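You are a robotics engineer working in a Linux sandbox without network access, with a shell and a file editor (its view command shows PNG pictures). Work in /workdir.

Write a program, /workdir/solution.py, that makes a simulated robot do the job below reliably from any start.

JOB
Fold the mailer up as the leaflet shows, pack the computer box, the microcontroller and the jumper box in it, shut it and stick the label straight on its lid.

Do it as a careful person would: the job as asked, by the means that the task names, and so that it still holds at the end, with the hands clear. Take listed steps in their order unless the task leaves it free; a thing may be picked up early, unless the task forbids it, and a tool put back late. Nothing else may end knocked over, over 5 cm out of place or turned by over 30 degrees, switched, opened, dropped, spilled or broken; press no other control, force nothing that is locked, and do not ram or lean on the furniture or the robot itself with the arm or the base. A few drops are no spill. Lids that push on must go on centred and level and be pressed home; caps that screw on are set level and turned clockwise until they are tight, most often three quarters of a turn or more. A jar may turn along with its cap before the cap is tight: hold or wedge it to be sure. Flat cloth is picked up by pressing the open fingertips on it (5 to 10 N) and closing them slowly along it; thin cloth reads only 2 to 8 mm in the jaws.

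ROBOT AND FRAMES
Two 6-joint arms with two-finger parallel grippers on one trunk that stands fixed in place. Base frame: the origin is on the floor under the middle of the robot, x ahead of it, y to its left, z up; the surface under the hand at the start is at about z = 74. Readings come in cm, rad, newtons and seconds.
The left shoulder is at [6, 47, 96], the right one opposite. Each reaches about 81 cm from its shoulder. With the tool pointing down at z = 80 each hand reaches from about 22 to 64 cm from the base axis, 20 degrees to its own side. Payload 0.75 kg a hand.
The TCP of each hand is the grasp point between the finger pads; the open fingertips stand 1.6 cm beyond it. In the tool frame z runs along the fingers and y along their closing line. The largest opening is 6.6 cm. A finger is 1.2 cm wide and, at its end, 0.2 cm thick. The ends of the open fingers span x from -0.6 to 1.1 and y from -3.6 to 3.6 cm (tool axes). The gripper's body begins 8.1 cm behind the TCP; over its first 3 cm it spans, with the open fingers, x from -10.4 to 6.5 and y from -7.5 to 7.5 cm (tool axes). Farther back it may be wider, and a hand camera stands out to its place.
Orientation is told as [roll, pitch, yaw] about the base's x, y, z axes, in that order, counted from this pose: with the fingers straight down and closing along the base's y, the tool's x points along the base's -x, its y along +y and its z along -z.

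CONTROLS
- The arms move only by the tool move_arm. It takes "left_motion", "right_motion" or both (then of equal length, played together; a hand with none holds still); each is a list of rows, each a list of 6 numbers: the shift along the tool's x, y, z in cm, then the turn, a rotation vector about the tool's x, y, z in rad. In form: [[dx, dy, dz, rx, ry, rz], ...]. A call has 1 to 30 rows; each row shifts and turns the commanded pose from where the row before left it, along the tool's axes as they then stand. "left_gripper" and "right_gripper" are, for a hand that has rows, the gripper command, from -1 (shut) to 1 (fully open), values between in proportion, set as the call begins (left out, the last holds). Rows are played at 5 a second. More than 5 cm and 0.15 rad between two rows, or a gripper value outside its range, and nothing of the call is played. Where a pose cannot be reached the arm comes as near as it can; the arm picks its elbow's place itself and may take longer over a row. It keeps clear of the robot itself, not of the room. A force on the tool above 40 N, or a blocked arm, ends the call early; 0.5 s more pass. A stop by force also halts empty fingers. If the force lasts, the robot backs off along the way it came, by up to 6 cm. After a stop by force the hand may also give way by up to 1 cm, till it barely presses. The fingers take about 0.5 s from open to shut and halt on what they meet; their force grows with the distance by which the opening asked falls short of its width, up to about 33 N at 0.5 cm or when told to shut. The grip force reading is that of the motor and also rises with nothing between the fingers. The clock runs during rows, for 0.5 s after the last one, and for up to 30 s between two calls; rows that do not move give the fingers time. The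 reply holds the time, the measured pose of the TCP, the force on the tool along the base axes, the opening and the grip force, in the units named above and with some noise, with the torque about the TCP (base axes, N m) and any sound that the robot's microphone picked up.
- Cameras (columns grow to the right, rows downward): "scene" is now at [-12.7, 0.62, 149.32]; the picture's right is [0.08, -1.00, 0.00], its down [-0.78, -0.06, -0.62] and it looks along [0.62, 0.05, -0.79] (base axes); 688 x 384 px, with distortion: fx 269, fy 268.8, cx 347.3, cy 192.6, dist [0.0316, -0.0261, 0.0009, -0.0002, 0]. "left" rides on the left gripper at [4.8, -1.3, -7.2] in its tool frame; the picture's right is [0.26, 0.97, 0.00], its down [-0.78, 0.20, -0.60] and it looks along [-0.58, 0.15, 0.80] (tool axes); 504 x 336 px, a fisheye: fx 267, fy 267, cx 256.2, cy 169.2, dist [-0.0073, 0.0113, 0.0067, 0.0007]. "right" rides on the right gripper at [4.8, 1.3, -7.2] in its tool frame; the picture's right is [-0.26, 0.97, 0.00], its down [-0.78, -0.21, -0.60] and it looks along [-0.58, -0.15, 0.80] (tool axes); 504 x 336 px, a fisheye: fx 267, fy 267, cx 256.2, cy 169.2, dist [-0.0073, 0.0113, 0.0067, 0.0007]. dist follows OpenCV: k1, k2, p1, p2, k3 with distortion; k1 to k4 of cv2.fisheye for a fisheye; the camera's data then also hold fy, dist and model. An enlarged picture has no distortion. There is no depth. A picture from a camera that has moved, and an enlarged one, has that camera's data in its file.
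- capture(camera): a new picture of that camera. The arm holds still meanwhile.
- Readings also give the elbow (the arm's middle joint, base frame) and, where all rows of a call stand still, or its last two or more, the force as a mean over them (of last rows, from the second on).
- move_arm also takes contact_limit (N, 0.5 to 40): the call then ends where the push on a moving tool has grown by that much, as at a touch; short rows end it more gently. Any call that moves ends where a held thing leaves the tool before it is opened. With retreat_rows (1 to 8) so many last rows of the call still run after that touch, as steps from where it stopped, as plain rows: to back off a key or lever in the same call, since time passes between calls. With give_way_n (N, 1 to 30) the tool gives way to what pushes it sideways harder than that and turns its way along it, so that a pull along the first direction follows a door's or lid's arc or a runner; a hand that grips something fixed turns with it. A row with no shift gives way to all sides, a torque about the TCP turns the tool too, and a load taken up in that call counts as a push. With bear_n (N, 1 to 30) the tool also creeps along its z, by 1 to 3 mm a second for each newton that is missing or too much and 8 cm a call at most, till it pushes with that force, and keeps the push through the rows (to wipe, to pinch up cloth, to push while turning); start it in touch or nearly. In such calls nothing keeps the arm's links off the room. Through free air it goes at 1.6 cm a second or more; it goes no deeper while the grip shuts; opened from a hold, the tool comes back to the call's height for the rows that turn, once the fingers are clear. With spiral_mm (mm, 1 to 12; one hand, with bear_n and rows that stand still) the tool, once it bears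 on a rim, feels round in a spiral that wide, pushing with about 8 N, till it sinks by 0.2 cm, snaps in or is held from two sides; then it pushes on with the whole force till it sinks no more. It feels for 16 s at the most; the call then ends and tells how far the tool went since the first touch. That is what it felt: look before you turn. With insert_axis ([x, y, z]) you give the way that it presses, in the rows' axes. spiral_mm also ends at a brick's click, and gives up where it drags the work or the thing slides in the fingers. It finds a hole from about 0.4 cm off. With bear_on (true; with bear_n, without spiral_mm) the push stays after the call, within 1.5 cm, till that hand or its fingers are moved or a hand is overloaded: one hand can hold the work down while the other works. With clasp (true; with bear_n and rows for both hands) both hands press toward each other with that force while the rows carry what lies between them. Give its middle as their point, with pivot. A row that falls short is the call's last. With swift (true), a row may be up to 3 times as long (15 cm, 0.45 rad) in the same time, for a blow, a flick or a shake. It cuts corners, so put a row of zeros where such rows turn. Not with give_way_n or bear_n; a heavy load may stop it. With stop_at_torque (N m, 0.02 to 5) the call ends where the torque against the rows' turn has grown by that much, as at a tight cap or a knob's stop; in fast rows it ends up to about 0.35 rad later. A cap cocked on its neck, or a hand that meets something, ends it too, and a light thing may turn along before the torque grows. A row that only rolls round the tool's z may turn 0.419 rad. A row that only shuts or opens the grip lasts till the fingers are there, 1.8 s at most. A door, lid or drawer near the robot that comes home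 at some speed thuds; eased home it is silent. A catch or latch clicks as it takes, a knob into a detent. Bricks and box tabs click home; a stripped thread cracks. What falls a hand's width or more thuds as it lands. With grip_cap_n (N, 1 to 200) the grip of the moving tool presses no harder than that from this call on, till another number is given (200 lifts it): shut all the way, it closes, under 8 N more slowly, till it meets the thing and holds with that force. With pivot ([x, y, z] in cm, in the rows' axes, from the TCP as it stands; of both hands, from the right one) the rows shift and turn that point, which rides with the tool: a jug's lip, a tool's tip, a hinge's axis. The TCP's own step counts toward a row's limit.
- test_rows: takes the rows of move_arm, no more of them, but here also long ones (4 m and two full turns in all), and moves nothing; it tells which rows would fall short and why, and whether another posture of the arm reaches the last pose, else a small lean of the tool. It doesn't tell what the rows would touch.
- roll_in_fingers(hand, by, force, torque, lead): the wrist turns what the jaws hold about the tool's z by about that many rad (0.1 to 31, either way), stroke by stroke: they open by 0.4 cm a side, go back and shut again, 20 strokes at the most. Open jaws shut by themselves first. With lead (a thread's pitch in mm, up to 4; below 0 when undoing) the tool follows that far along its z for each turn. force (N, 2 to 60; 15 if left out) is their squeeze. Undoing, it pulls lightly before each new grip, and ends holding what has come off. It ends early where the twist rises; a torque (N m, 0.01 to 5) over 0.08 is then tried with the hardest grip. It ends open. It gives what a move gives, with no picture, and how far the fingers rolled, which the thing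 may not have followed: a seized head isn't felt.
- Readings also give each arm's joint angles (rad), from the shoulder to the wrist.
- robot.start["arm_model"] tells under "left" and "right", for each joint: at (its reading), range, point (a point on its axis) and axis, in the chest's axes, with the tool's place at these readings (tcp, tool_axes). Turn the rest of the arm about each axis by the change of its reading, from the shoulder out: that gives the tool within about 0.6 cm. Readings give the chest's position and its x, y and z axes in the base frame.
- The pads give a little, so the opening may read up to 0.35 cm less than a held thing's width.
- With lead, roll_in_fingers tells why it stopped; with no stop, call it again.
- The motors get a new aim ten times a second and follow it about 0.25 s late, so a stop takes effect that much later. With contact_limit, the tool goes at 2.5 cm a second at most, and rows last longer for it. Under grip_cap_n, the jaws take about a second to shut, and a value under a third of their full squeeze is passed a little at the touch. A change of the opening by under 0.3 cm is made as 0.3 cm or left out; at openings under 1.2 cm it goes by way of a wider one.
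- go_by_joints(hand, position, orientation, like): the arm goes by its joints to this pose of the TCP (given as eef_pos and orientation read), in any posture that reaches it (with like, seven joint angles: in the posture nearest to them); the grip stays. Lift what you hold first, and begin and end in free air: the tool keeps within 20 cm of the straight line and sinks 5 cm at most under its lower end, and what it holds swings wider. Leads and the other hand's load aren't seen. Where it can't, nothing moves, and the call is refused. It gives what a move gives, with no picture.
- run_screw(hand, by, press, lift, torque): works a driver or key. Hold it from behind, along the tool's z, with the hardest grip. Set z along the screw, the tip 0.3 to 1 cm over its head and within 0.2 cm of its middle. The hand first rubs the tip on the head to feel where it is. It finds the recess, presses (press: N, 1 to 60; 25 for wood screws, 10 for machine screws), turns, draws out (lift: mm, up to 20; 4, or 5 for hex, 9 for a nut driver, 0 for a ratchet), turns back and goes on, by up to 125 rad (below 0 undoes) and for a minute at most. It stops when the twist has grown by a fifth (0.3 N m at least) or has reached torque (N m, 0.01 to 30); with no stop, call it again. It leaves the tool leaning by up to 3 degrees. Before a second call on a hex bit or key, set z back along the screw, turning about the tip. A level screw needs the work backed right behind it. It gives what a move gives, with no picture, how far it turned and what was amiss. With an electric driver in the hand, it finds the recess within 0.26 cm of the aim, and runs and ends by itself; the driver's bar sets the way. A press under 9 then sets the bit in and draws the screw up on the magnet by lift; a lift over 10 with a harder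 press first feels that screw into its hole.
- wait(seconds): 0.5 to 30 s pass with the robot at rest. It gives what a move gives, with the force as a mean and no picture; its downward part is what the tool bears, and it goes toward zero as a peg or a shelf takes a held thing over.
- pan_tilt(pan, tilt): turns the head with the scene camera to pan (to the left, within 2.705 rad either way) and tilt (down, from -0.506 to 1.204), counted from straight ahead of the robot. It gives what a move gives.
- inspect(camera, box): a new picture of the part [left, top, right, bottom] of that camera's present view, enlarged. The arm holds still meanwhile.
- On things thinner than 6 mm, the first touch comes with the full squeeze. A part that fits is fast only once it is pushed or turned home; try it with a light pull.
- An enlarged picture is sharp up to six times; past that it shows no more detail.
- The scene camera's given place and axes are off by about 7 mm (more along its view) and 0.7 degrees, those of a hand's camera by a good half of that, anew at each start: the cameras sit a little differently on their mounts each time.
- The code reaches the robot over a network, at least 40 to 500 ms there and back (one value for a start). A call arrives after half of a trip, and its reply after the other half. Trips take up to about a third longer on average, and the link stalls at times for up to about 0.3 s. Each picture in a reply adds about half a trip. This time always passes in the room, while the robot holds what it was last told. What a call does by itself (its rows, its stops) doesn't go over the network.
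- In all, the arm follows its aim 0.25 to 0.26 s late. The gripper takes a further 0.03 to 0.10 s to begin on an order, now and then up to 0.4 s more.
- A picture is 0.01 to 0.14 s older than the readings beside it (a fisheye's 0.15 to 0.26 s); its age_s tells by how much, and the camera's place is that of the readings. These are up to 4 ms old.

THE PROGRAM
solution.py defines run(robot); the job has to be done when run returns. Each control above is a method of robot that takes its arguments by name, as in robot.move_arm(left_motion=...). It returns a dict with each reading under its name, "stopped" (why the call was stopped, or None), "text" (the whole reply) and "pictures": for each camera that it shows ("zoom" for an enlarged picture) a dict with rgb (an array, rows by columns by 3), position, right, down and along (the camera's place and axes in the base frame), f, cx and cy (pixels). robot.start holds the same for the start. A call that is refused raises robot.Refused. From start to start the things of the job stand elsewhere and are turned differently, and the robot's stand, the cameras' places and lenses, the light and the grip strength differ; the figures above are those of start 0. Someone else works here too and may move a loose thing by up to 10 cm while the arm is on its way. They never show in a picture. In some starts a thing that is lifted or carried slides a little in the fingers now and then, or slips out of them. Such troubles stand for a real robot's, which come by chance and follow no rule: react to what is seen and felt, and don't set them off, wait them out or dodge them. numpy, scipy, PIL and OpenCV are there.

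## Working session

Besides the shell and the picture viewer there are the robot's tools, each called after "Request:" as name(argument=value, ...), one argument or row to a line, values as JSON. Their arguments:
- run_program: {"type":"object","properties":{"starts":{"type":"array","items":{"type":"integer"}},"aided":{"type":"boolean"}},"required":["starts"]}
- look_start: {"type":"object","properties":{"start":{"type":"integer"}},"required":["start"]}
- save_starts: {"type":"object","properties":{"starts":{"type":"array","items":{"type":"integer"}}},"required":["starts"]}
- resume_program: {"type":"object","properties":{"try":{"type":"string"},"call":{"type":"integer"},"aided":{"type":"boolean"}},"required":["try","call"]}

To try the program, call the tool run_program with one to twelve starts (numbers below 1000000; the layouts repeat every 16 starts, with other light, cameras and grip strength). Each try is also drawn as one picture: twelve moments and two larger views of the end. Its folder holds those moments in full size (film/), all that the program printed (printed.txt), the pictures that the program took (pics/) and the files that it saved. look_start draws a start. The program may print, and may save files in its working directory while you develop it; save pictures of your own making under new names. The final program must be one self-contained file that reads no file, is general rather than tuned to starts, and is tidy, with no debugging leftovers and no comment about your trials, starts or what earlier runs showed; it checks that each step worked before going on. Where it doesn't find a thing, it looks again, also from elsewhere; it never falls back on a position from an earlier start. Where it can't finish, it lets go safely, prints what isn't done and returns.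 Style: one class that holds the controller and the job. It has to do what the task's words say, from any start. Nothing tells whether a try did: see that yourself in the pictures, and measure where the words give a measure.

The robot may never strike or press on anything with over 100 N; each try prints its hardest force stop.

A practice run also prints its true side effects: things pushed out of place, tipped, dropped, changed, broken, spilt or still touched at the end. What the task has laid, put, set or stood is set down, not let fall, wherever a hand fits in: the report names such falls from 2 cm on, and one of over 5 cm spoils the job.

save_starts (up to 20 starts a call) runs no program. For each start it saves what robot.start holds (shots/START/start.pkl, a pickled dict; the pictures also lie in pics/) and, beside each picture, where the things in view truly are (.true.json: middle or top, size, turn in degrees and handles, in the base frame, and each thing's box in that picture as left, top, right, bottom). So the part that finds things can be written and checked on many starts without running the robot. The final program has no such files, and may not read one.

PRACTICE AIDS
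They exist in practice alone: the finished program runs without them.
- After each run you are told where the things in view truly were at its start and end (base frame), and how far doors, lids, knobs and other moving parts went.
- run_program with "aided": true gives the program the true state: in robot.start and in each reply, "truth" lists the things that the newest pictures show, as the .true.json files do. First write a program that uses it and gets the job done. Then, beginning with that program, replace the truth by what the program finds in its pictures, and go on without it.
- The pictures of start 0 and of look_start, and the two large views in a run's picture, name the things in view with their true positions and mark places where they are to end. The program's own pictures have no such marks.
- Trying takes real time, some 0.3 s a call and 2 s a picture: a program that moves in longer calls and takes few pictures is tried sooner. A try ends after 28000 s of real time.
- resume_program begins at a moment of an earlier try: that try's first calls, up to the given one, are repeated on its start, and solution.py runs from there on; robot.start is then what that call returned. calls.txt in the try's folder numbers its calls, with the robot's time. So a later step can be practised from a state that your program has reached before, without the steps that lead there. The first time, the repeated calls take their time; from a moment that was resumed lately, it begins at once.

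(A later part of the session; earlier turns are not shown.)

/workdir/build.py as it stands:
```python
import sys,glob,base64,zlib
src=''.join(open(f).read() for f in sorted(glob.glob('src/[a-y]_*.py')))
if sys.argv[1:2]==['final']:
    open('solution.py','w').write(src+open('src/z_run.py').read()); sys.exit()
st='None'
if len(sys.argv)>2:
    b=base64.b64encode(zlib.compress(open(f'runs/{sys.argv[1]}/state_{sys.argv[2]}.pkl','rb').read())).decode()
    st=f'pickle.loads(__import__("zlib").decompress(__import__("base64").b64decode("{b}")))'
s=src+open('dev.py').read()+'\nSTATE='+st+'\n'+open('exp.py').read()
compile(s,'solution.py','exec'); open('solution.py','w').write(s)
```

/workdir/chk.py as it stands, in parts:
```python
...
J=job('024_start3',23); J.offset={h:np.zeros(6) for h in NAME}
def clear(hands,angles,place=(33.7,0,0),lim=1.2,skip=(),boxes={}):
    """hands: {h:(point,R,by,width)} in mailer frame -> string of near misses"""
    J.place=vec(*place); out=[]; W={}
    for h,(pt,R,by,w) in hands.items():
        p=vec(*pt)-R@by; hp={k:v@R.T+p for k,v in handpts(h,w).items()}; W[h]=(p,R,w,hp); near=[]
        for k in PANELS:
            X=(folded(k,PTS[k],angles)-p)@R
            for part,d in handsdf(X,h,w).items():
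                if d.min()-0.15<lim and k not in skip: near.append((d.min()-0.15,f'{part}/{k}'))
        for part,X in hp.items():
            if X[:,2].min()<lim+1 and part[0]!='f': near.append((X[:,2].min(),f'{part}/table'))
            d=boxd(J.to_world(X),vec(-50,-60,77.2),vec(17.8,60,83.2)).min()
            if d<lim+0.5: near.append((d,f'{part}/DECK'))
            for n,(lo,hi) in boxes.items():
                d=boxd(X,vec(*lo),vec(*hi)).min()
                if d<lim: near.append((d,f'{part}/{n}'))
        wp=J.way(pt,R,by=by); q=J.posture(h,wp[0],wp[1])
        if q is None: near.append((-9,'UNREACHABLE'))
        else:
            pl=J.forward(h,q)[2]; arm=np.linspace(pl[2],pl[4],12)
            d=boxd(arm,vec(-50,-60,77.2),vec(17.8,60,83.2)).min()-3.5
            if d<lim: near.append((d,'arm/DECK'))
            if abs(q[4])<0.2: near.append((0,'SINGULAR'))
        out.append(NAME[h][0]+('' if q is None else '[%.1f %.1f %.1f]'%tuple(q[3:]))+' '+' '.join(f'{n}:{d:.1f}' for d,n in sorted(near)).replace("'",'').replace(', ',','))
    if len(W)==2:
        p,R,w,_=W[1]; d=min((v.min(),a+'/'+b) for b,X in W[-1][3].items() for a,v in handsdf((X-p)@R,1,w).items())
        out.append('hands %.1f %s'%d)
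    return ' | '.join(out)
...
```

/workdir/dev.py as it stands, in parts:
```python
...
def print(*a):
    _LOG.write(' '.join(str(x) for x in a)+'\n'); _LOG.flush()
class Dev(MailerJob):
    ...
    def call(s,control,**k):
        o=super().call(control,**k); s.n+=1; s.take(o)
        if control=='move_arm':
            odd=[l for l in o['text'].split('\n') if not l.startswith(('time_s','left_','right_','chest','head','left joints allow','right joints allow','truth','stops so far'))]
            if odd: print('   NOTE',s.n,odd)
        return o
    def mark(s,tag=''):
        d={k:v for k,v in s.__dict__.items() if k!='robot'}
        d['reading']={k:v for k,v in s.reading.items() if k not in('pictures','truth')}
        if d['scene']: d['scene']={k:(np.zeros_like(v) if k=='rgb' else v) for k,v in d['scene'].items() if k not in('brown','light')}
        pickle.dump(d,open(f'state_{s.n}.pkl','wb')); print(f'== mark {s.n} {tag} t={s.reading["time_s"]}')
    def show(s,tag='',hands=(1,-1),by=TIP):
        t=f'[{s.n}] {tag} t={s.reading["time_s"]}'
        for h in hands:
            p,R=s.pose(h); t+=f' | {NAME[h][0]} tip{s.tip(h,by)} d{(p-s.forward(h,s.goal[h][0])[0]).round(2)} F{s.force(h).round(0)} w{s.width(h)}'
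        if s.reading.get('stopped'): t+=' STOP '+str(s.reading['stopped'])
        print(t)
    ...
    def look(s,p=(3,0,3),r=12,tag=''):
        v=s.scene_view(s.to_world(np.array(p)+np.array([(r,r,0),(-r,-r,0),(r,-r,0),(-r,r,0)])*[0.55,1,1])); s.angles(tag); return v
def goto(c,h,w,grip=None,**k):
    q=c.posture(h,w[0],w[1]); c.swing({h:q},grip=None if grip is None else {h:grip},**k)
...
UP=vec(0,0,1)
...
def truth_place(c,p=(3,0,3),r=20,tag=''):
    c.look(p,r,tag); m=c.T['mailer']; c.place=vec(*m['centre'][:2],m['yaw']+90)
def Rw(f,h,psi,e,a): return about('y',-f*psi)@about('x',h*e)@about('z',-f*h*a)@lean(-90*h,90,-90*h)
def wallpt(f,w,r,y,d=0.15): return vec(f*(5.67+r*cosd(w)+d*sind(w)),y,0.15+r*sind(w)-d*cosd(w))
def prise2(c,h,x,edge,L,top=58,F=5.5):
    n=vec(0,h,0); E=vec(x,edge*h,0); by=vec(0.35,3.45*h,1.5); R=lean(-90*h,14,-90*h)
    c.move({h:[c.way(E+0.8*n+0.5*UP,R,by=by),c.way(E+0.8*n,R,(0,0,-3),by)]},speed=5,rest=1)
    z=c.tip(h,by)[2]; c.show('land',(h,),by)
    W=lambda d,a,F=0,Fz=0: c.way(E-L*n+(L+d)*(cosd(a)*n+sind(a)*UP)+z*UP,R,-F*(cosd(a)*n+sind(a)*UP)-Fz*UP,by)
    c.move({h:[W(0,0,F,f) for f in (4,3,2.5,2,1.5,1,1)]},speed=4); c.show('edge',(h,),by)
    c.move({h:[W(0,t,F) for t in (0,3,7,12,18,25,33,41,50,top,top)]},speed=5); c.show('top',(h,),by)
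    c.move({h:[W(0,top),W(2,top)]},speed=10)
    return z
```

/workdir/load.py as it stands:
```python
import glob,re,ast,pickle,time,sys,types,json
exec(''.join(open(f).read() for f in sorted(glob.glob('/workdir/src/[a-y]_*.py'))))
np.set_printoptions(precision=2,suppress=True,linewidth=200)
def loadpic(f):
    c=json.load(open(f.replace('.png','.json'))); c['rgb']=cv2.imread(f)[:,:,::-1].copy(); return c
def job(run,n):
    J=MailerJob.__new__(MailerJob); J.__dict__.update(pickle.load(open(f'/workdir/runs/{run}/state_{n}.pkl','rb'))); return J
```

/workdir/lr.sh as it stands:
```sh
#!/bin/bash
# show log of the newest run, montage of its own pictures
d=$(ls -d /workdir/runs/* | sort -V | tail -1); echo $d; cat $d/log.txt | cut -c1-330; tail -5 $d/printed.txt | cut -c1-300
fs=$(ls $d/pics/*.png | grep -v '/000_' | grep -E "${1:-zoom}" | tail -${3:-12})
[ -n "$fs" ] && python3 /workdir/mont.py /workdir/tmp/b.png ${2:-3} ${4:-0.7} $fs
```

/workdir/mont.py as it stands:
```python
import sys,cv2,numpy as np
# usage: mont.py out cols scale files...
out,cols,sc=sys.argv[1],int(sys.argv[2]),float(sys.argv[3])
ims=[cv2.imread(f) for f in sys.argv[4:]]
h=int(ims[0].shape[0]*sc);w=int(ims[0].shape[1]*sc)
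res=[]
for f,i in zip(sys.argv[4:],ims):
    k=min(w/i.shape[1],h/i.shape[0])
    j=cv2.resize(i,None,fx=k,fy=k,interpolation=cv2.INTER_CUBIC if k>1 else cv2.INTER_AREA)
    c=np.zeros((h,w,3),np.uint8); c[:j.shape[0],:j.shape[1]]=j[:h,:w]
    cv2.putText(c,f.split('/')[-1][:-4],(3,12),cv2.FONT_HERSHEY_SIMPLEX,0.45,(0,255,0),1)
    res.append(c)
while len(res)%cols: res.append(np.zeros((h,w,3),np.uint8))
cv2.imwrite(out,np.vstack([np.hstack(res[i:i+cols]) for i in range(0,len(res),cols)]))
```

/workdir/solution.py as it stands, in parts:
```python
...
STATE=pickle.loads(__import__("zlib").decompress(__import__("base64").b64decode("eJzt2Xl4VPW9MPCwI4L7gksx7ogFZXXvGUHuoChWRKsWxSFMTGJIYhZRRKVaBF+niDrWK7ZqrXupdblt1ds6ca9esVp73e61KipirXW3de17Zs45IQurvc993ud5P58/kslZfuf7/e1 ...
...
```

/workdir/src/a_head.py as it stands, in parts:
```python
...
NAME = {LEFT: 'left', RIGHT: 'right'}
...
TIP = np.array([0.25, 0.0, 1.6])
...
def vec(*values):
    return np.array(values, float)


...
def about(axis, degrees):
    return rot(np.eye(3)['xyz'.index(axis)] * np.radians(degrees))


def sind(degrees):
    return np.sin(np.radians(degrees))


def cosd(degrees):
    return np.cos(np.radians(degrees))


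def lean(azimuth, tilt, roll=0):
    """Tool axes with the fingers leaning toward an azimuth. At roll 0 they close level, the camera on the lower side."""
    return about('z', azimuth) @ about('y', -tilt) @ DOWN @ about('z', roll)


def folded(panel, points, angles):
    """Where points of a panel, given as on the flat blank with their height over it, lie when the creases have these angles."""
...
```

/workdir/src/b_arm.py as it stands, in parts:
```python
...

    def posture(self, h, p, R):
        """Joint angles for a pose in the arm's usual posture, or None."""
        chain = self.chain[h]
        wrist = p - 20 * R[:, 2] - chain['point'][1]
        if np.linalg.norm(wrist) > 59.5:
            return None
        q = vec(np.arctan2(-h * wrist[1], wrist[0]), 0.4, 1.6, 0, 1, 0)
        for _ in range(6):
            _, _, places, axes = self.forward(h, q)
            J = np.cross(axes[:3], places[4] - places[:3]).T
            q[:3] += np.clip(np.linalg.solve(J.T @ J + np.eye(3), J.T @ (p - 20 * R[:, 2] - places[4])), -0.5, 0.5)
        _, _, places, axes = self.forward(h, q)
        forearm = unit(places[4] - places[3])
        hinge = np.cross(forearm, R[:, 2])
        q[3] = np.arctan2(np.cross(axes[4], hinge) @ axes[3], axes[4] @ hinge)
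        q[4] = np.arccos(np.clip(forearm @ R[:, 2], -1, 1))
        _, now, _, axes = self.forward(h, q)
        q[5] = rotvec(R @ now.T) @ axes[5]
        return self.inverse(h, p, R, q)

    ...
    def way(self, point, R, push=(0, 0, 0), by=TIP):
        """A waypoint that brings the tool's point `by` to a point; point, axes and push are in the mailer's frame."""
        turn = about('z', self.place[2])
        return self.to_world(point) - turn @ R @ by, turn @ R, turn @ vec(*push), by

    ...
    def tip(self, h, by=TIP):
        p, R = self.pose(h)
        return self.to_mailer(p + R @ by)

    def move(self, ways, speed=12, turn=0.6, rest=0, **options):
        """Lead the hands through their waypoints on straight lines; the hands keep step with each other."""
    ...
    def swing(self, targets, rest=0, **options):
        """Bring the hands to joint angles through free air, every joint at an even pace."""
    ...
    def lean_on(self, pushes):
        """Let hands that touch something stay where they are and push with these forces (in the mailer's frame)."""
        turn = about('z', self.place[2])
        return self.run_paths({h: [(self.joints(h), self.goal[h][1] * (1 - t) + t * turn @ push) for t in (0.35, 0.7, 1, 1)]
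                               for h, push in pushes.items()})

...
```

View /workdir/tmp/a.png

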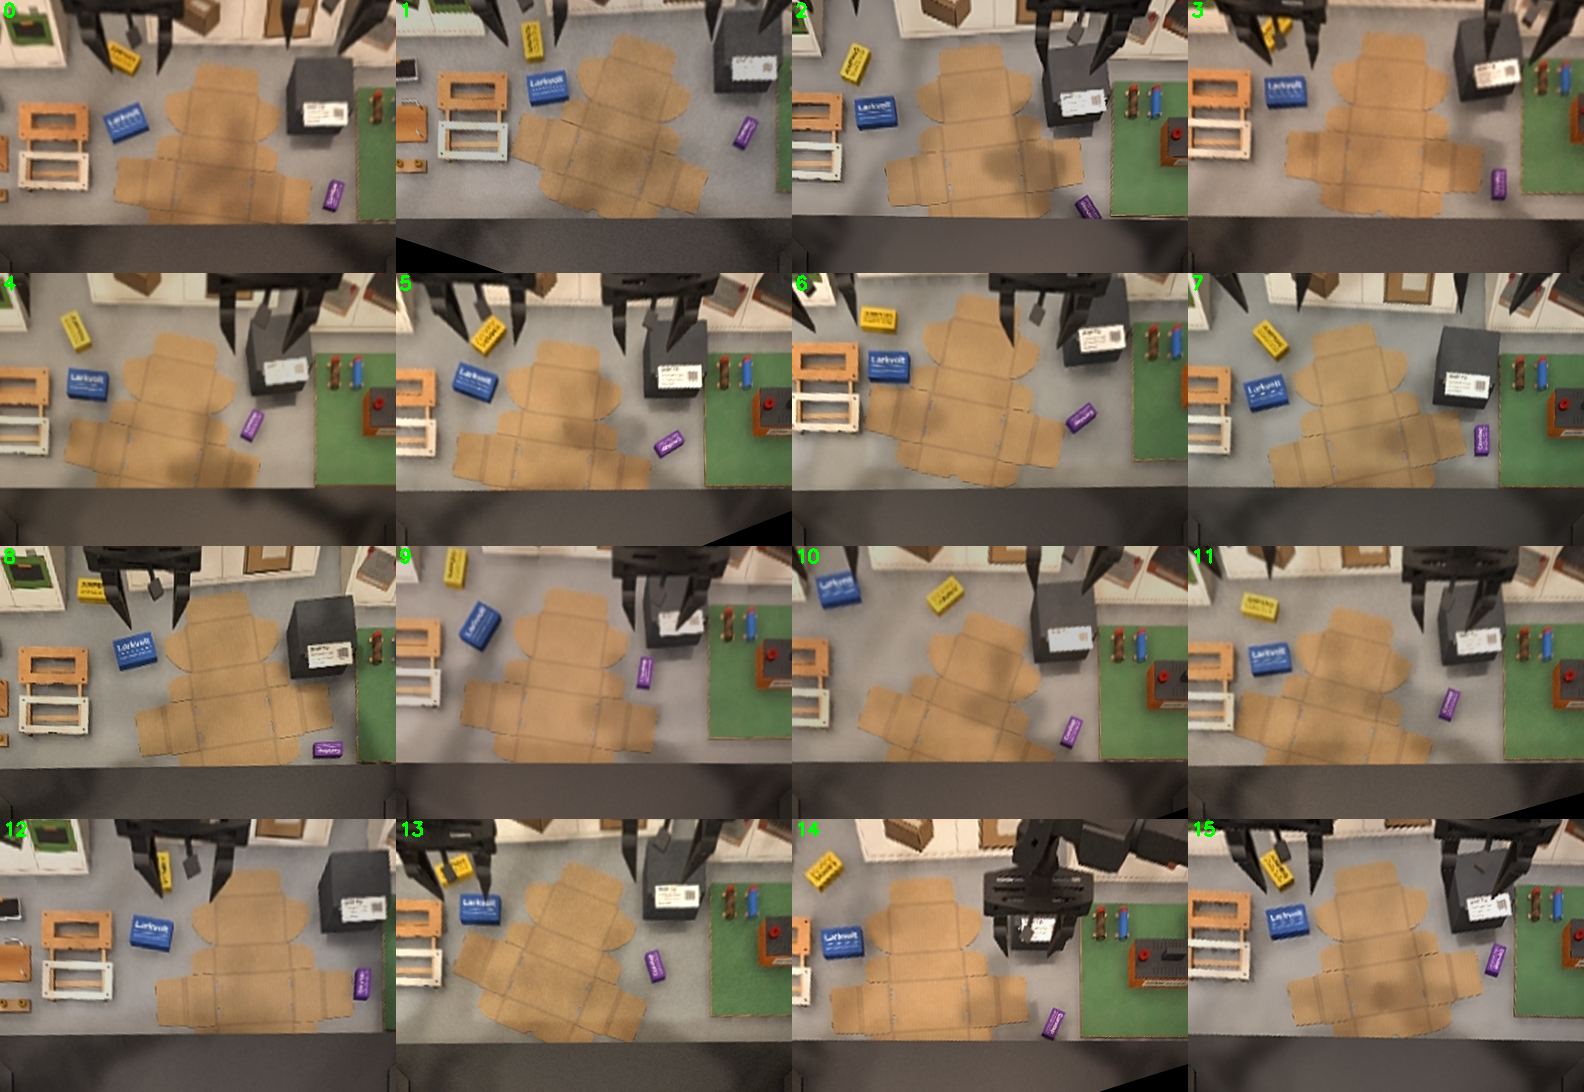

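```bash
cd /workdir && python3 - <<'E'
s=open('dev.py').read()
s=s[:s.index('def prise2')]+'''def prise2(c,h,x,edge,L,top=55,F=6):
    n=vec(0,h,0); E=vec(x,edge*h,0); by=vec(0.35,3.45*h,1.5); R=lean(-90*h,14,-90*h)
    c.move({h:[c.way(E+0.8*n+0.5*UP,R,by=by),c.way(E+0.8*n,R,(0,0,-3),by)]},speed=5,rest=1)
    z=c.tip(h,by)[2]; c.show('land',(h,),by)
    W=lambda d,a,F=0,Fz=0: c.way(E-L*n+(L+d)*(cosd(a)*n+sind(a)*UP)+z*UP,R,-F*(cosd(a)*n+sind(a)*UP)-Fz*UP,by)
    c.move({h:[W(0,0,F,f) for f in (4,3,2.5,2,1.5,1,1)]},speed=4); c.show('edge',(h,),by)
    c.move({h:[W(0,t,F) for t in np.linspace(0,top,17)]},speed=5); c.show('top',(h,),by)
    c.move({h:[W(0,top),W(2,top)]},speed=10)
    return z
def drag(c,target,F=5):
    W=lambda h,z,f=0: c.way((0,7*h,z),lean(-90*h,30,0),(0,0,-f))
    c.swing({h:c.posture(h,*W(h,4)[:2]) for h in NAME},grip={1:3,-1:3})
    c.move({h:[W(h,1.2),W(h,0.5,3),W(h,0.5,F)] for h in NAME},speed=5,rest=1); c.show('press')
    a=c.place.copy(); ways={1:[],-1:[]}
    for t in np.linspace(0,1,6)[1:]:
        c.place=a+(vec(*target)-a)*t
        for h in NAME: ways[h].append(W(h,0.5,F))
    c.move(ways,speed=4,rest=2); c.show('dragged')
    c.move({h:W(h,4) for h in NAME}); truth_place(c,tag='drag')
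def pin2(c,h,x,y,F=16,tilt=25,width=5):
    R=lean(90*-h,tilt,0)
    goto(c,h,c.way((x,y,4),R),grip=width)
    c.move({h:[c.way((x,y,1.2),R),c.way((x,y,0.35+0.5*sind(tilt)),R,-3*UP)]},speed=5,rest=1)
    c.lean_on({h:-F*UP}); c.show('pinned',(h,))
KEYS={1:[(0,0,42,0),(60,25,15,15),(90,50,0,30),(115,70,-15,30),(140,90,-25,30)],-1:[(0,0,45,-13),(60,35,30,15),(90,55,15,35),(140,65,0,42)]}
def RW(f,h,w):
    K=np.array(KEYS[f],float); return Rw(f,h,*[np.interp(w,K[:,0],K[:,i]) for i in (1,2,3)])
'''
open('dev.py','w').write(s)
E
cat > exp.py <<'E'
def stage1(c,f,h):
    by=vec(0.35,3.45*h,1.5)
    goto(c,h,c.way((f*8.3,15.2*h,3),lean(-90*h,14,-90*h),by=by),grip=6.6)
    z=prise2(c,h,f*8.3,13.65,5.15); truth_place(c,tag='prised')
    W=lambda y,zz,F=0: c.way((f*10.5,y*h,z+zz),RW(f,h,0),(0,-F*h,0),by)
    c.move({h:[W(15.2,3.5)]},speed=12)
    c.move({h:[W(14.6,0.7),W(12,0.7),W(10.2,0.7),W(9.0,0.45),W(9.0,0.45,3)]},speed=5,rest=1); c.show('jam',(h,),by)
    def A(w,back=False):
        F=np.interp(w,[0,20,60,140],[0.5,2,3,6])*(not back); G=np.interp(w,[70,110],[3,1])*(not back)
        return c.way(wallpt(f,w,4.9,8.8*h)+z*UP,RW(f,h,w),F*vec(-f*sind(w),0,cosd(w))-vec(0,G*h,0),by)
    c.move({h:[A(w) for w in range(10,81,10)]},speed=4,rest=1); c.show('w80',(h,),by); c.look((3*f,0,4),20)
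    c.move({h:[A(w,True) for w in (65,50,35)]+[c.way(wallpt(f,30,5,16*h)+1*UP,RW(f,h,20),by=by),c.way((f*7,19*h,8),RW(f,h,20),by=by)]},speed=8); truth_place(c,tag='done')
def run(robot):
    c=Dev(robot,STATE); h=1
    drag(c,(33.7,2,0)); c.mark()
    c.move({h:c.way((0,16,8),lean(-90*h,30,0))})
    pin2(c,-h,-1,-4*h); truth_place(c)
    for f in (1,-1):
        stage1(c,f,h); c.mark()
E
python3 build.py 024_start9 23
```

```text
(no output)
```

Request:
resume_program(
  try="024_start9",
  call=23,
  aided=true,
)

```text
start 9: the program ran to its end; ended at 92 s after 34 calls; force stops 0; side effects: parcel is still touched; picture: runs/033_start9/film.png
truly, at the start (base frame, cm): mailer middle [32.7, 7.8, 74.1], turned -99.0 degrees; computer box middle [52.4, 25.5, 74.8], turned -31.0 degrees; mailer inside top [33.1, 7.7, 74.3], turned -99.0 degrees; microcontroller middle [42.0, -11.7, 74.8], turned -8.0 degrees; jumper box middle [65.5, 31.0, 74.8], turned -8.0 degrees; label middle [47.4, -18.1, 81.6], turned -85.0 degrees; mailer right inner wall middle [29.9, -10.9, 74.1], turned to 0.0 degrees (shut 90.0, open 0.0); mailer right wall top middle [30.4, -7.5, 74.1], turned to 0.0 degrees (shut 90.0, open 0.0); mailer right outer wall middle [30.9, -4.1, 74.1], turned to -0.0 degrees (shut 90.0, open 0.0); mailer right back ear middle [39.6, -4.4, 74.1], turned to 0.0 degrees (shut 90.0, open 0.0); mailer right front ear middle [22.5, -1.8, 74.1], turned to -0.0 degrees (shut 90.0, open 0.0); mailer right lid wing middle [48.5, -4.7, 74.1], turned to 0.0 degrees (shut 90.0, open 0.0); label feeder middle [53.5, -17.5, 77.7], turned -85.0 degrees; mailer back wall middle [41.4, 6.5, 74.1], turned to -0.0 degrees (shut 90.0, open 0.0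); mailer front wall middle [24.0, 9.1, 74.1], turned to 0.0 degrees (shut 90.0, open 0.0); mailer lid middle [49.9, 5.2, 74.1], turned to -0.0 degrees (shut 90.0, open 0.0)
truly, at the end (base frame, cm): mailer middle [33.5, 3.2, 74.1], turned -94.0 degrees; computer box middle [52.4, 25.5, 74.8], turned -31.0 degrees; mailer inside top [33.9, 3.1, 74.3], turned -94.0 degrees; microcontroller middle [42.1, -12.8, 74.8], turned -4.0 degrees; jumper box middle [65.5, 31.0, 74.8], turned -8.0 degrees; label middle [47.4, -18.1, 81.6], turned -85.0 degrees; mailer front wall middle [25.4, 3.7, 76.0], turned to 36.0 degrees (shut 90.0, open 0.0); mailer right outer wall middle [32.7, -8.8, 74.2], turned to 0.0 degrees (shut 90.0, open 0.0); mailer right front ear middle [24.7, -7.2, 75.9], turned to 0.0 degrees (shut 90.0, open 0.0); mailer back wall middle [42.3, 2.5, 74.3], turned to 2.6 degrees (shut 90.0, open 0.0); mailer left front ear middle [26.8, 14.5, 76.7], turned to 22.9 degrees (shut 90.0, open 0.0); mailer right wall top middle [32.4, -12.3, 74.2], turned to -0.0 degrees (shut 90.0, open 0.0); mailer right back ear middle [41.4, -8.4, 74.3], turned to 0.3 degrees (shut 90.0, open 0.0); mailer left inner wall middle [34.9, 22.0, 74.2], turned to -0.0 degrees (shut 90.0, open 0.0); mailer left wall top middle [34.6, 18.6, 74.2], turned to -0.0 degrees (shut 90.0, open 0.0); mailer left outer wall middle [34.4, 15.1, 74.2], turned to 0.1 degrees (shut 90.0, open 0.0)
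truly, parts that move: mailer right inner wall turns from 90 (shut) to 0 (open) degrees: 0 at the start, 0 to 0 on the way, -0 at the end; mailer right wall top turns from 90 (shut) to 0 (open) degrees: 0 at the start, 0 to 0 on the way, -0 at the end; mailer right outer wall turns from 90 (shut) to 0 (open) degrees: -0 at the start, -0 to -0 on the way, 0 at the end; mailer right back ear turns from 90 (shut) to 0 (open) degrees: 0 at the start, 0 to 0.3 on the way, 0.3 at the end; mailer right front ear turns from 90 (shut) to 0 (open) degrees: -0 at the start, -0 to -0 on the way, 0 at the end; mailer right lid wing turns from 90 (shut) to 0 (open) degrees: 0 at the start, 0 to 0 on the way, 0 at the end; mailer back wall turns from 90 (shut) to 0 (open) degrees: -0 at the start, -0 to 3.2 on the way, 2.6 at the end; mailer front wall turns from 90 (shut) to 0 (open) degrees: 0 at the start, 0 to 74.7 on the way, 36 at the end
```

```bash
cd /workdir && ./lr.sh zoom 4 20 0.5
```

```text
/workdir/runs/033_start9
[25] press t=30.5 | l tip[0.21 7.08 0.56] d[0.22 0.05 0.06] F[-3.  3. 11.] w3.04 | r tip[ 0.22 -6.89  0.59] d[0.23 0.07 0.09] F[-5. -6. 10.] w3.0
[26] dragged t=33.6 | l tip[0.96 7.62 0.47] d[ 0.95  0.62 -0.03] F[-1.  9. 12.] w3.0 | r tip[-0.38 -6.9   0.56] d[-0.37  0.1   0.05] F[2. 4. 1.] w3.0
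   [28] drag mailer [33.4, 3.1, 74.1] -4.0 0 {}
== mark 28  t=34.6
[32] pinned t=40.9 | r tip[-1.15 -3.86  0.47] d[ 0.03 -0.02 -0.08] F[-2. -6. 24.] w5.0
   [33]  mailer [33.4, 3.1, 74.1] -4.0 0 {}
[35] land t=45.9 | l tip[ 8.19 14.52  0.07] d[-0.1   0.07  0.06] F[-10.   9.  14.] w6.59
[36] edge t=48.2 | l tip[ 8.17 13.61 -0.03] d[-0.14 -0.06 -0.13] F[-1.  8.  6.] w6.59
[37] top t=52.3 | l tip[ 8.21 11.72  4.09] d[-0.07  0.25 -0.23] F[-2.  5.  1.] w6.59
   [39] prised mailer [33.5, 3.1, 74.1] -4.0 0 {'Lback ear': 21.7}
[41] jam t=58.4 | l tip[10.4   9.01  0.29] d[-0.07  0.01 -0.23] F[-4.  5.  2.] w6.59
[42] w80 t=62.3 | l tip[5.52 8.03 5.23] d[-1.15 -0.62  0.22] F[ 0.  1. -4.] w6.59
   [43]  mailer [33.5, 3.1, 74.1] -4.0 0 {'back': 3.2, 'Lback ear': 51.9}
   [45] done mailer [33.5, 3.1, 74.1] -4.0 0 {'back': 2.6, 'Lback ear': 37.6}
== mark 45  t=66.4
[47] land t=70.9 | l tip[-8.39 14.63  0.01] d[-0.09  0.17 -0.01] F[-4.  8. 14.] w6.59
[48] edge t=73.2 | l tip[-8.44 13.66  0.02] d[-0.16  0.   -0.02] F[-2.  8.  1.] w6.59
[49] top t=77.2 | l tip[-8.46 11.77  4.11] d[-0.16  0.3  -0.15] F[ 0.  5. -2.] w6.59
   [51] prised mailer [33.5, 3.1, 74.1] -4.0 0 {'back': 2.6, 'Lfront ear': 21.6}
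[53] jam t=83.4 | l tip[-10.65   9.15   0.51] d[-0.1   0.14  0.03] F[-1.  5.  3.] w6.59
[54] w80 t=87.3 | l tip[-6.84  8.69  4.93] d[-0.16 -0.13 -0.04] F[ 1. -0. -6.] w6.59
   [55]  mailer [33.5, 3.2, 74.1] -4.0 0 {'back': 2.6, 'front': 74.7, 'Lfront ear': 40.6}
   [57] done mailer [33.5, 3.2, 74.1] -4.0 0 {'back': 2.6, 'front': 36.0, 'Lfront ear': 22.9}
== mark 57  t=91.3
```

View /workdir/tmp/b.png

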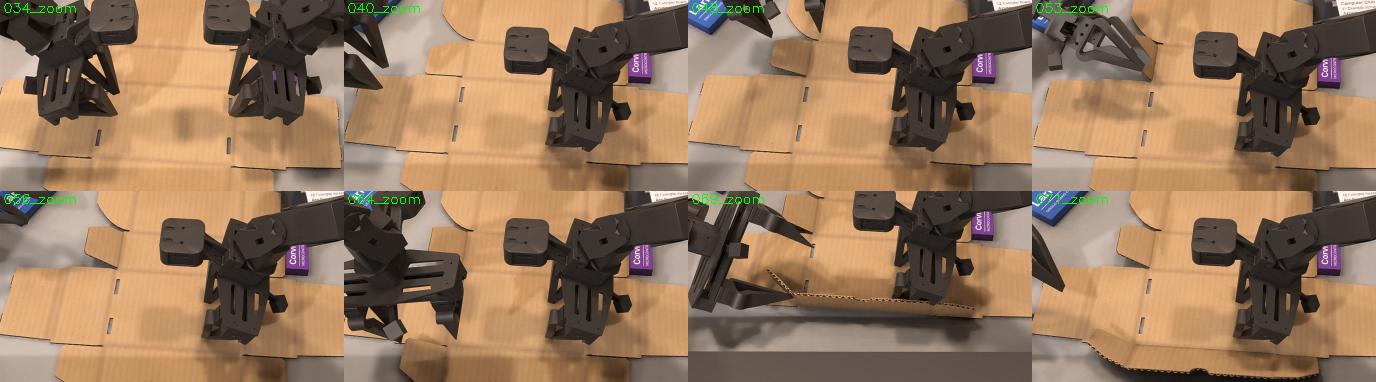

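```bash
cd /workdir && python3 - <<'E'
s=open('src/b_arm.py').read()
s=s.replace('''    def posture(self, h, p, R):
        """Joint angles for a pose in the arm's usual posture, or None."""''','''    def posture(self, h, p, R, bend=1):
        """Joint angles for a pose, with the wrist bent the usual way (1) or the other (-1), or None."""''')
s=s.replace("hinge = np.cross(forearm, R[:, 2])","hinge = bend * np.cross(forearm, R[:, 2])").replace("q[4] = np.arccos(","q[4] = bend * np.arccos(")
open('src/b_arm.py','w').write(s)
s=open('chk.py').read()
s=s.replace("boxes={}):","boxes={},bend=1):").replace("J.posture(h,wp[0],wp[1])","J.posture(h,wp[0],wp[1],bend)")
open('chk.py','w').write(s)
E
cat > t2.py <<'E'
from chk import *
print(J.chain[1]['range'].T)
def Rw(f,h,psi,e,a): return about('y',-f*psi)@about('x',h*e)@about('z',-f*h*a)@lean(-90*h,90,-90*h)
h=1
for f,place in ((1,(32,0,0)),(1,(34,8,-10)),(1,(32,-8,8)),(-1,(33.7,0,0)),(-1,(33.7,5,0))):
  print('---',f,place)
  sk=('base',('ear',f,h),('wall',f))
  if f>0: path=((0,48,0,6.6),(0,48,0,0.3),(30,40,12,0.3),(55,22,25,0.3),(78,0,36,0.3),(110,0,38,0.3),(138,0,40,0.3))
  else: path=((0,48,-15,6.6),(0,50,-15,0.3),(30,48,5,0.3),(55,30,30,0.3),(78,0,45,0.3),(110,0,45,0.3),(138,0,48,0.3))
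  for w,e,a,wd in path:
    A={('wall',f):w,('ear',f,h):e}
    if f<0: A['wall',1]=80
    by=vec(0.35,h*wd/2,1.0)
    H={h:(folded(('ear',f,h),(f*9.9,10.6*h,0.15),A),Rw(f,h,w,e,a),by,wd)}
    print(w,wd,clear(H,A,place=place,skip=sk,lim=1.6,bend=-f).replace('f+1','f').replace('f-1','f'))
E
python3 t2.py
```

```text
[[-3.05 -1.82  0.03 -3.05 -1.83 -3.05]
 [ 3.05  1.22  3.11  3.05  2.2   3.05]]
--- 1 (32, 0, 0)
0 6.6 l[-2.0 -0.6 2.8] 
0 0.3 l[-1.9 -0.6 2.7] 
30 0.3 l[-1.4 -0.6 1.8] 
55 0.3 l[-1.4 -0.8 1.3] 
78 0.3 l[-1.7 -0.9 1.0] f/(wing,1):0.8 f/(wing,1):0.9
110 0.3 l[-0.9 -0.7 -0.1] f/(wing,1):0.7 f/(wing,1):0.8
138 0.3 l[-0.2 -1.0 -0.9] rail/table:0.1 rail/(inner,1):0.3 f/(wing,1):0.5 f/(wing,1):0.7 cam/(inner,1):1.1 cam/table:1.3
--- 1 (34, 8, -10)
0 6.6 l[-2.1 -0.9 2.7] 
0 0.3 l[-2.1 -0.9 2.6] 
30 0.3 l[-1.8 -0.8 1.9] 
55 0.3 l[-1.8 -1.0 1.4] 
78 0.3 l[-2.0 -1.1 1.0] f/(wing,1):0.8 f/(wing,1):0.9
110 0.3 l[-1.5 -0.8 0.1] f/(wing,1):0.7 f/(wing,1):0.8
138 0.3 l[-0.8 -1.0 -0.9] rail/table:0.1 rail/(inner,1):0.3 f/(wing,1):0.5 f/(wing,1):0.7 cam/(inner,1):1.1 cam/table:1.3
--- 1 (32, -8, 8)
0 6.6 l UNREACHABLE:-9.0
0 0.3 l[-1.8 -0.5 2.8] 
30 0.3 l[-1.1 -0.4 1.8] 
55 0.3 l[-1.0 -0.6 1.2] 
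78 0.3 l[-1.4 -0.7 1.0] f/(wing,1):0.8 f/(wing,1):0.9
110 0.3 l[-0.4 -0.5 -0.2] f/(wing,1):0.7 f/(wing,1):0.8
138 0.3 l[0.3 -0.8 -1.1] rail/table:0.1 rail/(inner,1):0.3 arm/DECK:0.5 f/(wing,1):0.5 f/(wing,1):0.7 cam/(inner,1):1.1 body/DECK:1.2 cam/table:1.3 rail/DECK:2.0
--- -1 (33.7, 0, 0)
0 6.6 l[1.4 0.7 -0.5] 
0 0.3 l[1.4 0.7 -0.6] 
30 0.3 l[1.4 0.8 -0.2] 
55 0.3 l[1.9 0.7 -0.2] 
78 0.3 l[2.4 0.5 0.0] rail/DECK:0.7
110 0.3 l[1.4 0.8 1.2] 
138 0.3 l[1.2 1.2 1.7] rail/table:-0.0 rail/(inner,1):0.1 cam/(wing,1):0.5 f/(ear,1,1):1.3 rail/(ear,1,1):1.4 cam/(ear,1,1):1.4 d405/table:1.6
--- -1 (33.7, 5, 0)
0 6.6 l[1.4 0.7 -0.6] 
0 0.3 l[1.4 0.7 -0.7] 
30 0.3 l[1.4 0.8 -0.4] 
55 0.3 l[1.8 0.7 -0.3] 
78 0.3 l[2.3 0.6 -0.0] rail/DECK:0.7
110 0.3 l[1.4 0.8 1.1] 
138 0.3 l[1.1 1.2 1.6] rail/table:-0.0 rail/(inner,1):0.1 cam/(wing,1):0.5 f/(ear,1,1):1.3 rail/(ear,1,1):1.4 cam/(ear,1,1):1.4 d405/table:1.6
```

```bash
cd /workdir && cat > t2.py <<'E'
from chk import *
def Rw(f,h,psi,e,a): return about('y',-f*psi)@about('x',h*e)@about('z',-f*h*a)@lean(-90*h,90,-90*h)
h=1
for f,place in ((1,(32,0,0)),(-1,(33.7,0,0))):
  print('---',f,place)
  sk=('base',('ear',f,h),('wall',f))
  if f>0: path=((0,48,0,6.6),(0,50,0,0.3),(30,42,10,0.3),(55,32,20,0.3),(85,22,28,0.3),(85,22,28,4),(45,35,15,4))
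  else: path=((0,48,-15,6.6),(0,50,-15,0.3),(30,48,5,0.3),(55,36,28,0.3),(85,22,42,0.3),(85,22,42,4),(45,40,20,4))
  for w,e,a,wd in path:
    A={('wall',f):w,('ear',f,h):e}
    if f<0: A['wall',1]=42
    by=vec(0.35,h*wd/2*(w==0),1.5)
    H={h:(folded(('ear',f,h),(f*10.3,10.0*h,0.15),A),Rw(f,h,w,e,a),by,wd),-h:((-1.0,-4,0.4),lean(90,28,0),TIP,4)}
    print(w,wd,clear(H,A,place=place,skip=('base',('ear',f,h)),lim=1.6).replace('f+1','f').replace('f-1','f'))
  print('S2')
  if f>0: path=((26,25,28,12),(60,35,18,18),(90,50,0,30),(115,70,-15,30),(140,85,-22,30))
  else: path=((26,15,32,0),(60,40,22,20),(90,55,10,38),(140,62,0,42))
  for w,psi,e,a in path:
    A={('wall',f):max(w,40),('ear',f,h):22 if w<80 else 0,('wall',-f):40 if f>0 else 80,('ear',-f,h):10}
    by=vec(0.35,3.3,1.5)
    H={h:(wallpt(f,w,5,7.2),Rw(f,h,psi,e,a),by,6.6),-h:((0,-13.5,0.4),lean(90,40,0),TIP,6.6)}
    print(w,clear(H,A,place=place,skip=(('outer',-1),('top',-1),('inner',-1),('wall',f)),lim=1.6).replace('f+1','f').replace('f-1','F'))
E
python3 t2.py
```

```text
--- 1 (32, 0, 0)
0 6.6 l[1.2 0.6 -0.3] f/(wall,1):1.2 | r[0.8 0.4 -1.4]  | hands 9.9 f/d405
0 0.3 l[1.2 0.6 -0.4] f/(wall,1):1.2 f/(wall,1):1.2 | r[0.8 0.4 -1.4]  | hands 12.0 rail/d405
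30 0.3 l[1.8 0.5 -1.4] f/(wall,1):1.1 f/(wall,1):1.1 | r[0.8 0.4 -1.4]  | hands 11.8 rail/d405
55 0.3 l[2.1 0.7 -2.0] f/(wall,1):1.0 f/(wall,1):1.0 f/(wing,1):1.5 | r[0.8 0.4 -1.4]  | hands 12.2 rail/d405
85 0.3 l[2.4 0.8 -2.8] f/(wall,1):1.0 f/(wall,1):1.0 f/(wing,1):1.1 f/(wing,1):1.4 | r[0.8 0.4 -1.4] rail/(wing,-1):-0.4 rail/lid:-0.3 rail/(ear,1,-1):1.5 | hands 12.9 f/f
85 4 l[2.4 0.8 -2.8] f/(wing,1):1.4 | r[0.8 0.4 -1.4] rail/(wing,-1):-0.4 rail/lid:-0.3 rail/(ear,1,-1):1.5 | hands 12.0 f/f
45 4 l[2.0 0.6 -1.8]  | r[0.8 0.4 -1.4]  | hands 12.3 f/f
S2
26 l[1.7 0.8 -1.2] f/(ear,1,1):0.2 f/(wing,1):0.2 f/lid:1.1 | r[1.7 0.5 -2.5]  | hands 17.4 F/F
60 l[1.7 1.0 -1.5] f/(ear,1,1):-0.4 f/(wing,1):0.2 f/lid:0.4 rail/(wing,1):1.0 | r[1.7 0.5 -2.5]  | hands 17.5 F/d405
90 l[1.5 1.2 -1.7] f/(ear,1,1):-0.1 rail/(wing,1):0.4 F/(wing,1):0.6 f/lid:0.8 f/(wing,1):0.9 | r[1.7 0.5 -2.5] F/(ear,1,-1):1.0 | hands 19.2 F/d405
115 l[1.4 1.2 -2.2] F/(wing,1):-0.2 f/(ear,1,1):0.1 f/lid:0.8 f/(wing,1):1.1 | r[1.7 0.5 -2.5] F/(ear,1,-1):0.1 | hands 19.1 f/F
140 l[1.4 1.1 -2.5] F/(wing,1):-0.6 f/(ear,1,1):0.1 f/lid:0.8 f/(wing,1):1.2 cam/table:2.6 | r[1.7 0.5 -2.5] F/(ear,1,-1):-0.2 | hands 18.9 f/F
--- -1 (33.7, 0, 0)
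0 6.6 l[1.4 0.7 -0.5] f/(wall,-1):1.0 | r[0.8 0.4 -1.3]  | hands 6.9 rail/d405
0 0.3 l[1.5 0.7 -0.6] f/(wall,-1):1.0 f/(wall,-1):1.1 cam/DECK:2.0 | r[0.8 0.4 -1.3]  | hands 9.3 rail/d405
30 0.3 l[1.4 0.8 -0.3] f/(wall,-1):1.1 f/(wall,-1):1.1 | r[0.8 0.4 -1.3]  | hands 10.1 rail/d405
55 0.3 l[1.6 0.7 -0.0] f/(wall,-1):0.9 f/(wall,-1):0.9 | r[0.8 0.4 -1.3]  | hands 11.2 rail/d405
85 0.3 l[1.4 0.8 0.6] f/(wall,-1):0.9 f/(wall,-1):0.9 | r[0.8 0.4 -1.3] f/(ear,-1,-1):0.0 f/(wall,-1):0.0 rail/(ear,-1,-1):1.5 | hands 11.2 cam/d405
85 4 l[1.4 0.8 0.6]  | r[0.8 0.4 -1.3] f/(ear,-1,-1):0.0 f/(wall,-1):0.0 rail/(ear,-1,-1):1.5 | hands 11.2 cam/d405
45 4 l[1.6 0.7 -0.2]  | r[0.8 0.4 -1.3]  | hands 11.0 rail/d405
S2
26 l[2.0 0.8 -0.9] f/(ear,-1,1):-0.7 rail/table:2.5 | r[1.6 0.5 -2.4] F/(ear,1,-1):1.5 | hands 17.2 F/f
60 l[2.2 0.8 -0.6] f/(ear,-1,1):-0.4 | r[1.6 0.5 -2.4] F/(ear,1,-1):1.5 | hands 17.2 F/d405
90 l[2.5 0.6 -0.5] f/(ear,-1,1):-0.1 | r[1.6 0.5 -2.4] f/(ear,-1,-1):1.0 F/(ear,1,-1):1.5 | hands 18.3 F/d405
140 l[2.6 0.6 -0.4] f/(ear,-1,1):-0.0 | r[1.6 0.5 -2.4] f/(ear,-1,-1):-0.2 F/(ear,1,-1):1.5 | hands 18.8 f/f
```

```bash
cd /workdir && cat >> dev.py <<'E'
def keyed(K,w):
    K=np.array(K,float); return [np.interp(w,K[:,0],K[:,i]) for i in range(1,K.shape[1])]
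def stage1(c,f,h,top=78):
    by=vec(0.35,3.45*h,1.5)
    goto(c,h,c.way((f*8.3,15.2*h,3),lean(-90*h,14,-90*h),by=by),grip=6.6)
    z=prise2(c,h,f*8.3,13.65,5.15); truth_place(c,tag='prised')
    K={1:[(0,48,0),(30,42,10),(55,34,20),(80,26,26)],-1:[(0,48,-15),(30,48,5),(55,36,28),(80,24,40)]}[f]
    R=Rw(f,h,0,*keyed(K,0)); B=lambda wd: vec(0.35,h*wd/2,1.5)
    W=lambda y,zz,wd=4.4: c.way((f*10.1,y*h,z+zz),R,by=B(wd))
    c.move({h:[W(15.2,3.5)]},speed=12,grip={h:4.4})
    c.move({h:[W(14.6,0.75),W(12,0.75),W(9.9,0.8)]},speed=5); c.show('in',(h,),B(4.4))
    c.move({h:[W(9.7,1.0,2.2)]},speed=4,grip={h:2.2})
    def A(w,wd=0,F=1):
        e,a=keyed(K,w)
        return c.way(folded(('ear',f,h),(f*10.1,9.9*h,0.15),{('wall',f):w,('ear',f,h):e})+z*UP,Rw(f,h,w,e,a),F*np.interp(w,[0,20,80],[0,2,3.5])*vec(-f*sind(w),0,cosd(w)),B(wd))
    c.move({h:[A(0)]},speed=2,rest=2,grip={h:0},grip_cap_n=14); c.show('pinch',(h,),B(0)); c.look((3*f,0,4),20)
    c.move({h:[A(w) for w in np.linspace(0,top,9)[1:]]},speed=4,rest=1); c.show('top',(h,),B(0)); c.look((3*f,0,4),20)
    c.move({h:[A(w,0,0) for w in (65,52,40)]},speed=6)
    c.move({h:[A(40,0,0)]},grip={h:3},rest=1,grip_cap_n=200)
    p,R,_,_=A(40,0,0); c.move({h:[(p-6*R[:,2],R,vec(0,0,0),TIP)]},speed=10); truth_place(c,tag='done')
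    return z
def stage2(c,f,h,z=0,top=138):
    by=vec(0.35,3.45*h,1.5)
    K={1:[(26,25,28,12),(60,35,18,18),(90,50,0,30),(115,70,-12,28),(140,85,-18,28)],-1:[(26,15,32,0),(60,40,22,20),(90,55,10,38),(140,62,0,42)]}[f]
    def A(w,y=7.2,F=1):
        return c.way(wallpt(f,w,4.9,y*h,0.3)+z*UP,Rw(f,h,*keyed(K,w)),F*np.interp(w,[40,80,140],[0,3.5,6])*vec(-f*sind(w),0,cosd(w)),by)
    goto(c,h,c.way(wallpt(f,26,4.9,16.5*h)+3*UP,Rw(f,h,*keyed(K,26)),by=by),grip=6.6)
    c.move({h:[A(26,15),A(26)]},speed=6); c.show('in',(h,),by); c.look((0,0,4),20)
    for ws in ((35,45,55,65),(75,85,95),(105,115,127,top)):
        c.move({h:[A(w) for w in ws]},speed=4,rest=1); c.show(f'w{ws[-1]}',(h,),by); c.look((0,0,4),20)
    c.call('wait',seconds=10); c.look((0,0,4),20)
    c.move({h:[A(w,F=0) for w in (125,110,95,80,62)]+[A(62,16,0)]},speed=7); truth_place(c,tag='done')
E
cat > exp.py <<'E'
def run(robot):
    c=Dev(robot,STATE); h=1
    c.move({h:c.way((0,16,8),lean(-90*h,30,0))})
    pin2(c,-h,-1,-4*h,width=4.5,tilt=28); truth_place(c)
    for f in (1,-1):
        z=stage1(c,f,h); c.mark()
        c.move({h:c.way((0,20*h,9),lean(-90*h,30,-90*h))})
    c.move({-h:c.way((-1,-4*h,4),lean(90*h,28,0))})
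    pin2(c,-h,0,-14.7*h,width=6.6,tilt=40); truth_place(c); c.mark()
    for f in (1,-1):
        stage2(c,f,h,z); c.mark()
        c.move({h:c.way((0,22*h,9),lean(-90*h,45,-90*h))})
E
python3 build.py 033_start9 28
```

```text
(no output)
```

Request:
resume_program(
  try="033_start9",
  call=28,
  aided=true,
)

```text
start 9: the program ran to its end; ended at 161 s after 74 calls; force stops 0; side effects: parcel right side is still touched; parcel right roll is still touched; parcel right inner is still touched; picture: runs/034_start9/film.png
truly, at the start (base frame, cm): mailer middle [32.7, 7.8, 74.1], turned -99.0 degrees; computer box middle [52.4, 25.5, 74.8], turned -31.0 degrees; mailer inside top [33.1, 7.7, 74.3], turned -99.0 degrees; microcontroller middle [42.0, -11.7, 74.8], turned -8.0 degrees; jumper box middle [65.5, 31.0, 74.8], turned -8.0 degrees; label middle [47.4, -18.1, 81.6], turned -85.0 degrees; mailer right inner wall middle [29.9, -10.9, 74.1], turned to 0.0 degrees (shut 90.0, open 0.0); mailer right wall top middle [30.4, -7.5, 74.1], turned to 0.0 degrees (shut 90.0, open 0.0); mailer right outer wall middle [30.9, -4.1, 74.1], turned to -0.0 degrees (shut 90.0, open 0.0); mailer right back ear middle [39.6, -4.4, 74.1], turned to 0.0 degrees (shut 90.0, open 0.0); mailer right front ear middle [22.5, -1.8, 74.1], turned to -0.0 degrees (shut 90.0, open 0.0); mailer right lid wing middle [48.5, -4.7, 74.1], turned to 0.0 degrees (shut 90.0, open 0.0); label feeder middle [53.5, -17.5, 77.7], turned -85.0 degrees; mailer back wall middle [41.4, 6.5, 74.1], turned to -0.0 degrees (shut 90.0, open 0.0); mailer front wall middle [24.0, 9.1, 74.1], turned to 0.0 degrees (shut 90.0, open 0.0); mailer lid middle [49.9, 5.2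, 74.1], turned to -0.0 degrees (shut 90.0, open 0.0)
truly, at the end (base frame, cm): mailer middle [31.0, 3.5, 75.0], turned -85.0 degrees; computer box middle [52.4, 25.5, 74.8], turned -31.0 degrees; mailer inside top [31.4, 3.5, 75.1], turned -85.0 degrees; microcontroller middle [42.1, -12.8, 74.8], turned -4.0 degrees; jumper box middle [65.5, 31.0, 74.8], turned -8.0 degrees; label middle [47.4, -18.1, 81.6], turned -85.0 degrees; mailer right wall top middle [32.3, -11.9, 74.1], turned to 0.7 degrees (shut 90.0, open 0.0); mailer right inner wall middle [32.6, -15.3, 74.1], turned to 0.5 degrees (shut 90.0, open 0.0); mailer right outer wall middle [32.0, -8.4, 74.2], turned to 3.3 degrees (shut 90.0, open 0.0); mailer right back ear middle [40.1, -6.9, 75.7], turned to 1.1 degrees (shut 90.0, open 0.0); mailer right front ear middle [23.9, -8.3, 75.8], turned to 1.1 degrees (shut 90.0, open 0.0); mailer left inner wall middle [29.4, 22.2, 74.5], turned to 0.6 degrees (shut 90.0, open 0.0); mailer left wall top middle [29.7, 18.8, 74.8], turned to 0.6 degrees (shut 90.0, open 0.0); mailer left outer wall middle [30.0, 15.4, 75.3], turned to -11.5 degrees (shut 90.0, open 0.0); mailer left front ear middle [22.6, 13.4, 78.3], turned to 22.7 degrees (shut 90.0, open 0.0); mailer left back ear middle [37.8, 14.7, 78.2], turned to 23.0 degrees (shut 90.0, open 0.0)
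truly, parts that move: mailer right inner wall turns from 90 (shut) to 0 (open) degrees: 0 at the start, 0 to 0.6 on the way, 0.5 at the end; mailer right wall top turns from 90 (shut) to 0 (open) degrees: 0 at the start, 0 to 8.1 on the way, 0.7 at the end; mailer right outer wall turns from 90 (shut) to 0 (open) degrees: -0 at the start, -0.1 to 6.5 on the way, 3.3 at the end; mailer right back ear turns from 90 (shut) to 0 (open) degrees: 0 at the start, 0 to 1.2 on the way, 1.1 at the end; mailer right front ear turns from 90 (shut) to 0 (open) degrees: -0 at the start, -0 to 1.1 on the way, 1.1 at the end; mailer right lid wing turns from 90 (shut) to 0 (open) degrees: 0 at the start, -0.2 to 0 on the way, -0.2 at the end; mailer back wall turns from 90 (shut) to 0 (open) degrees: -0 at the start, -0 to 74.3 on the way, 36 at the end; mailer front wall turns from 90 (shut) to 0 (open) degrees: 0 at the start, 0 to 72.2 on the way, 34.4 at the end
```

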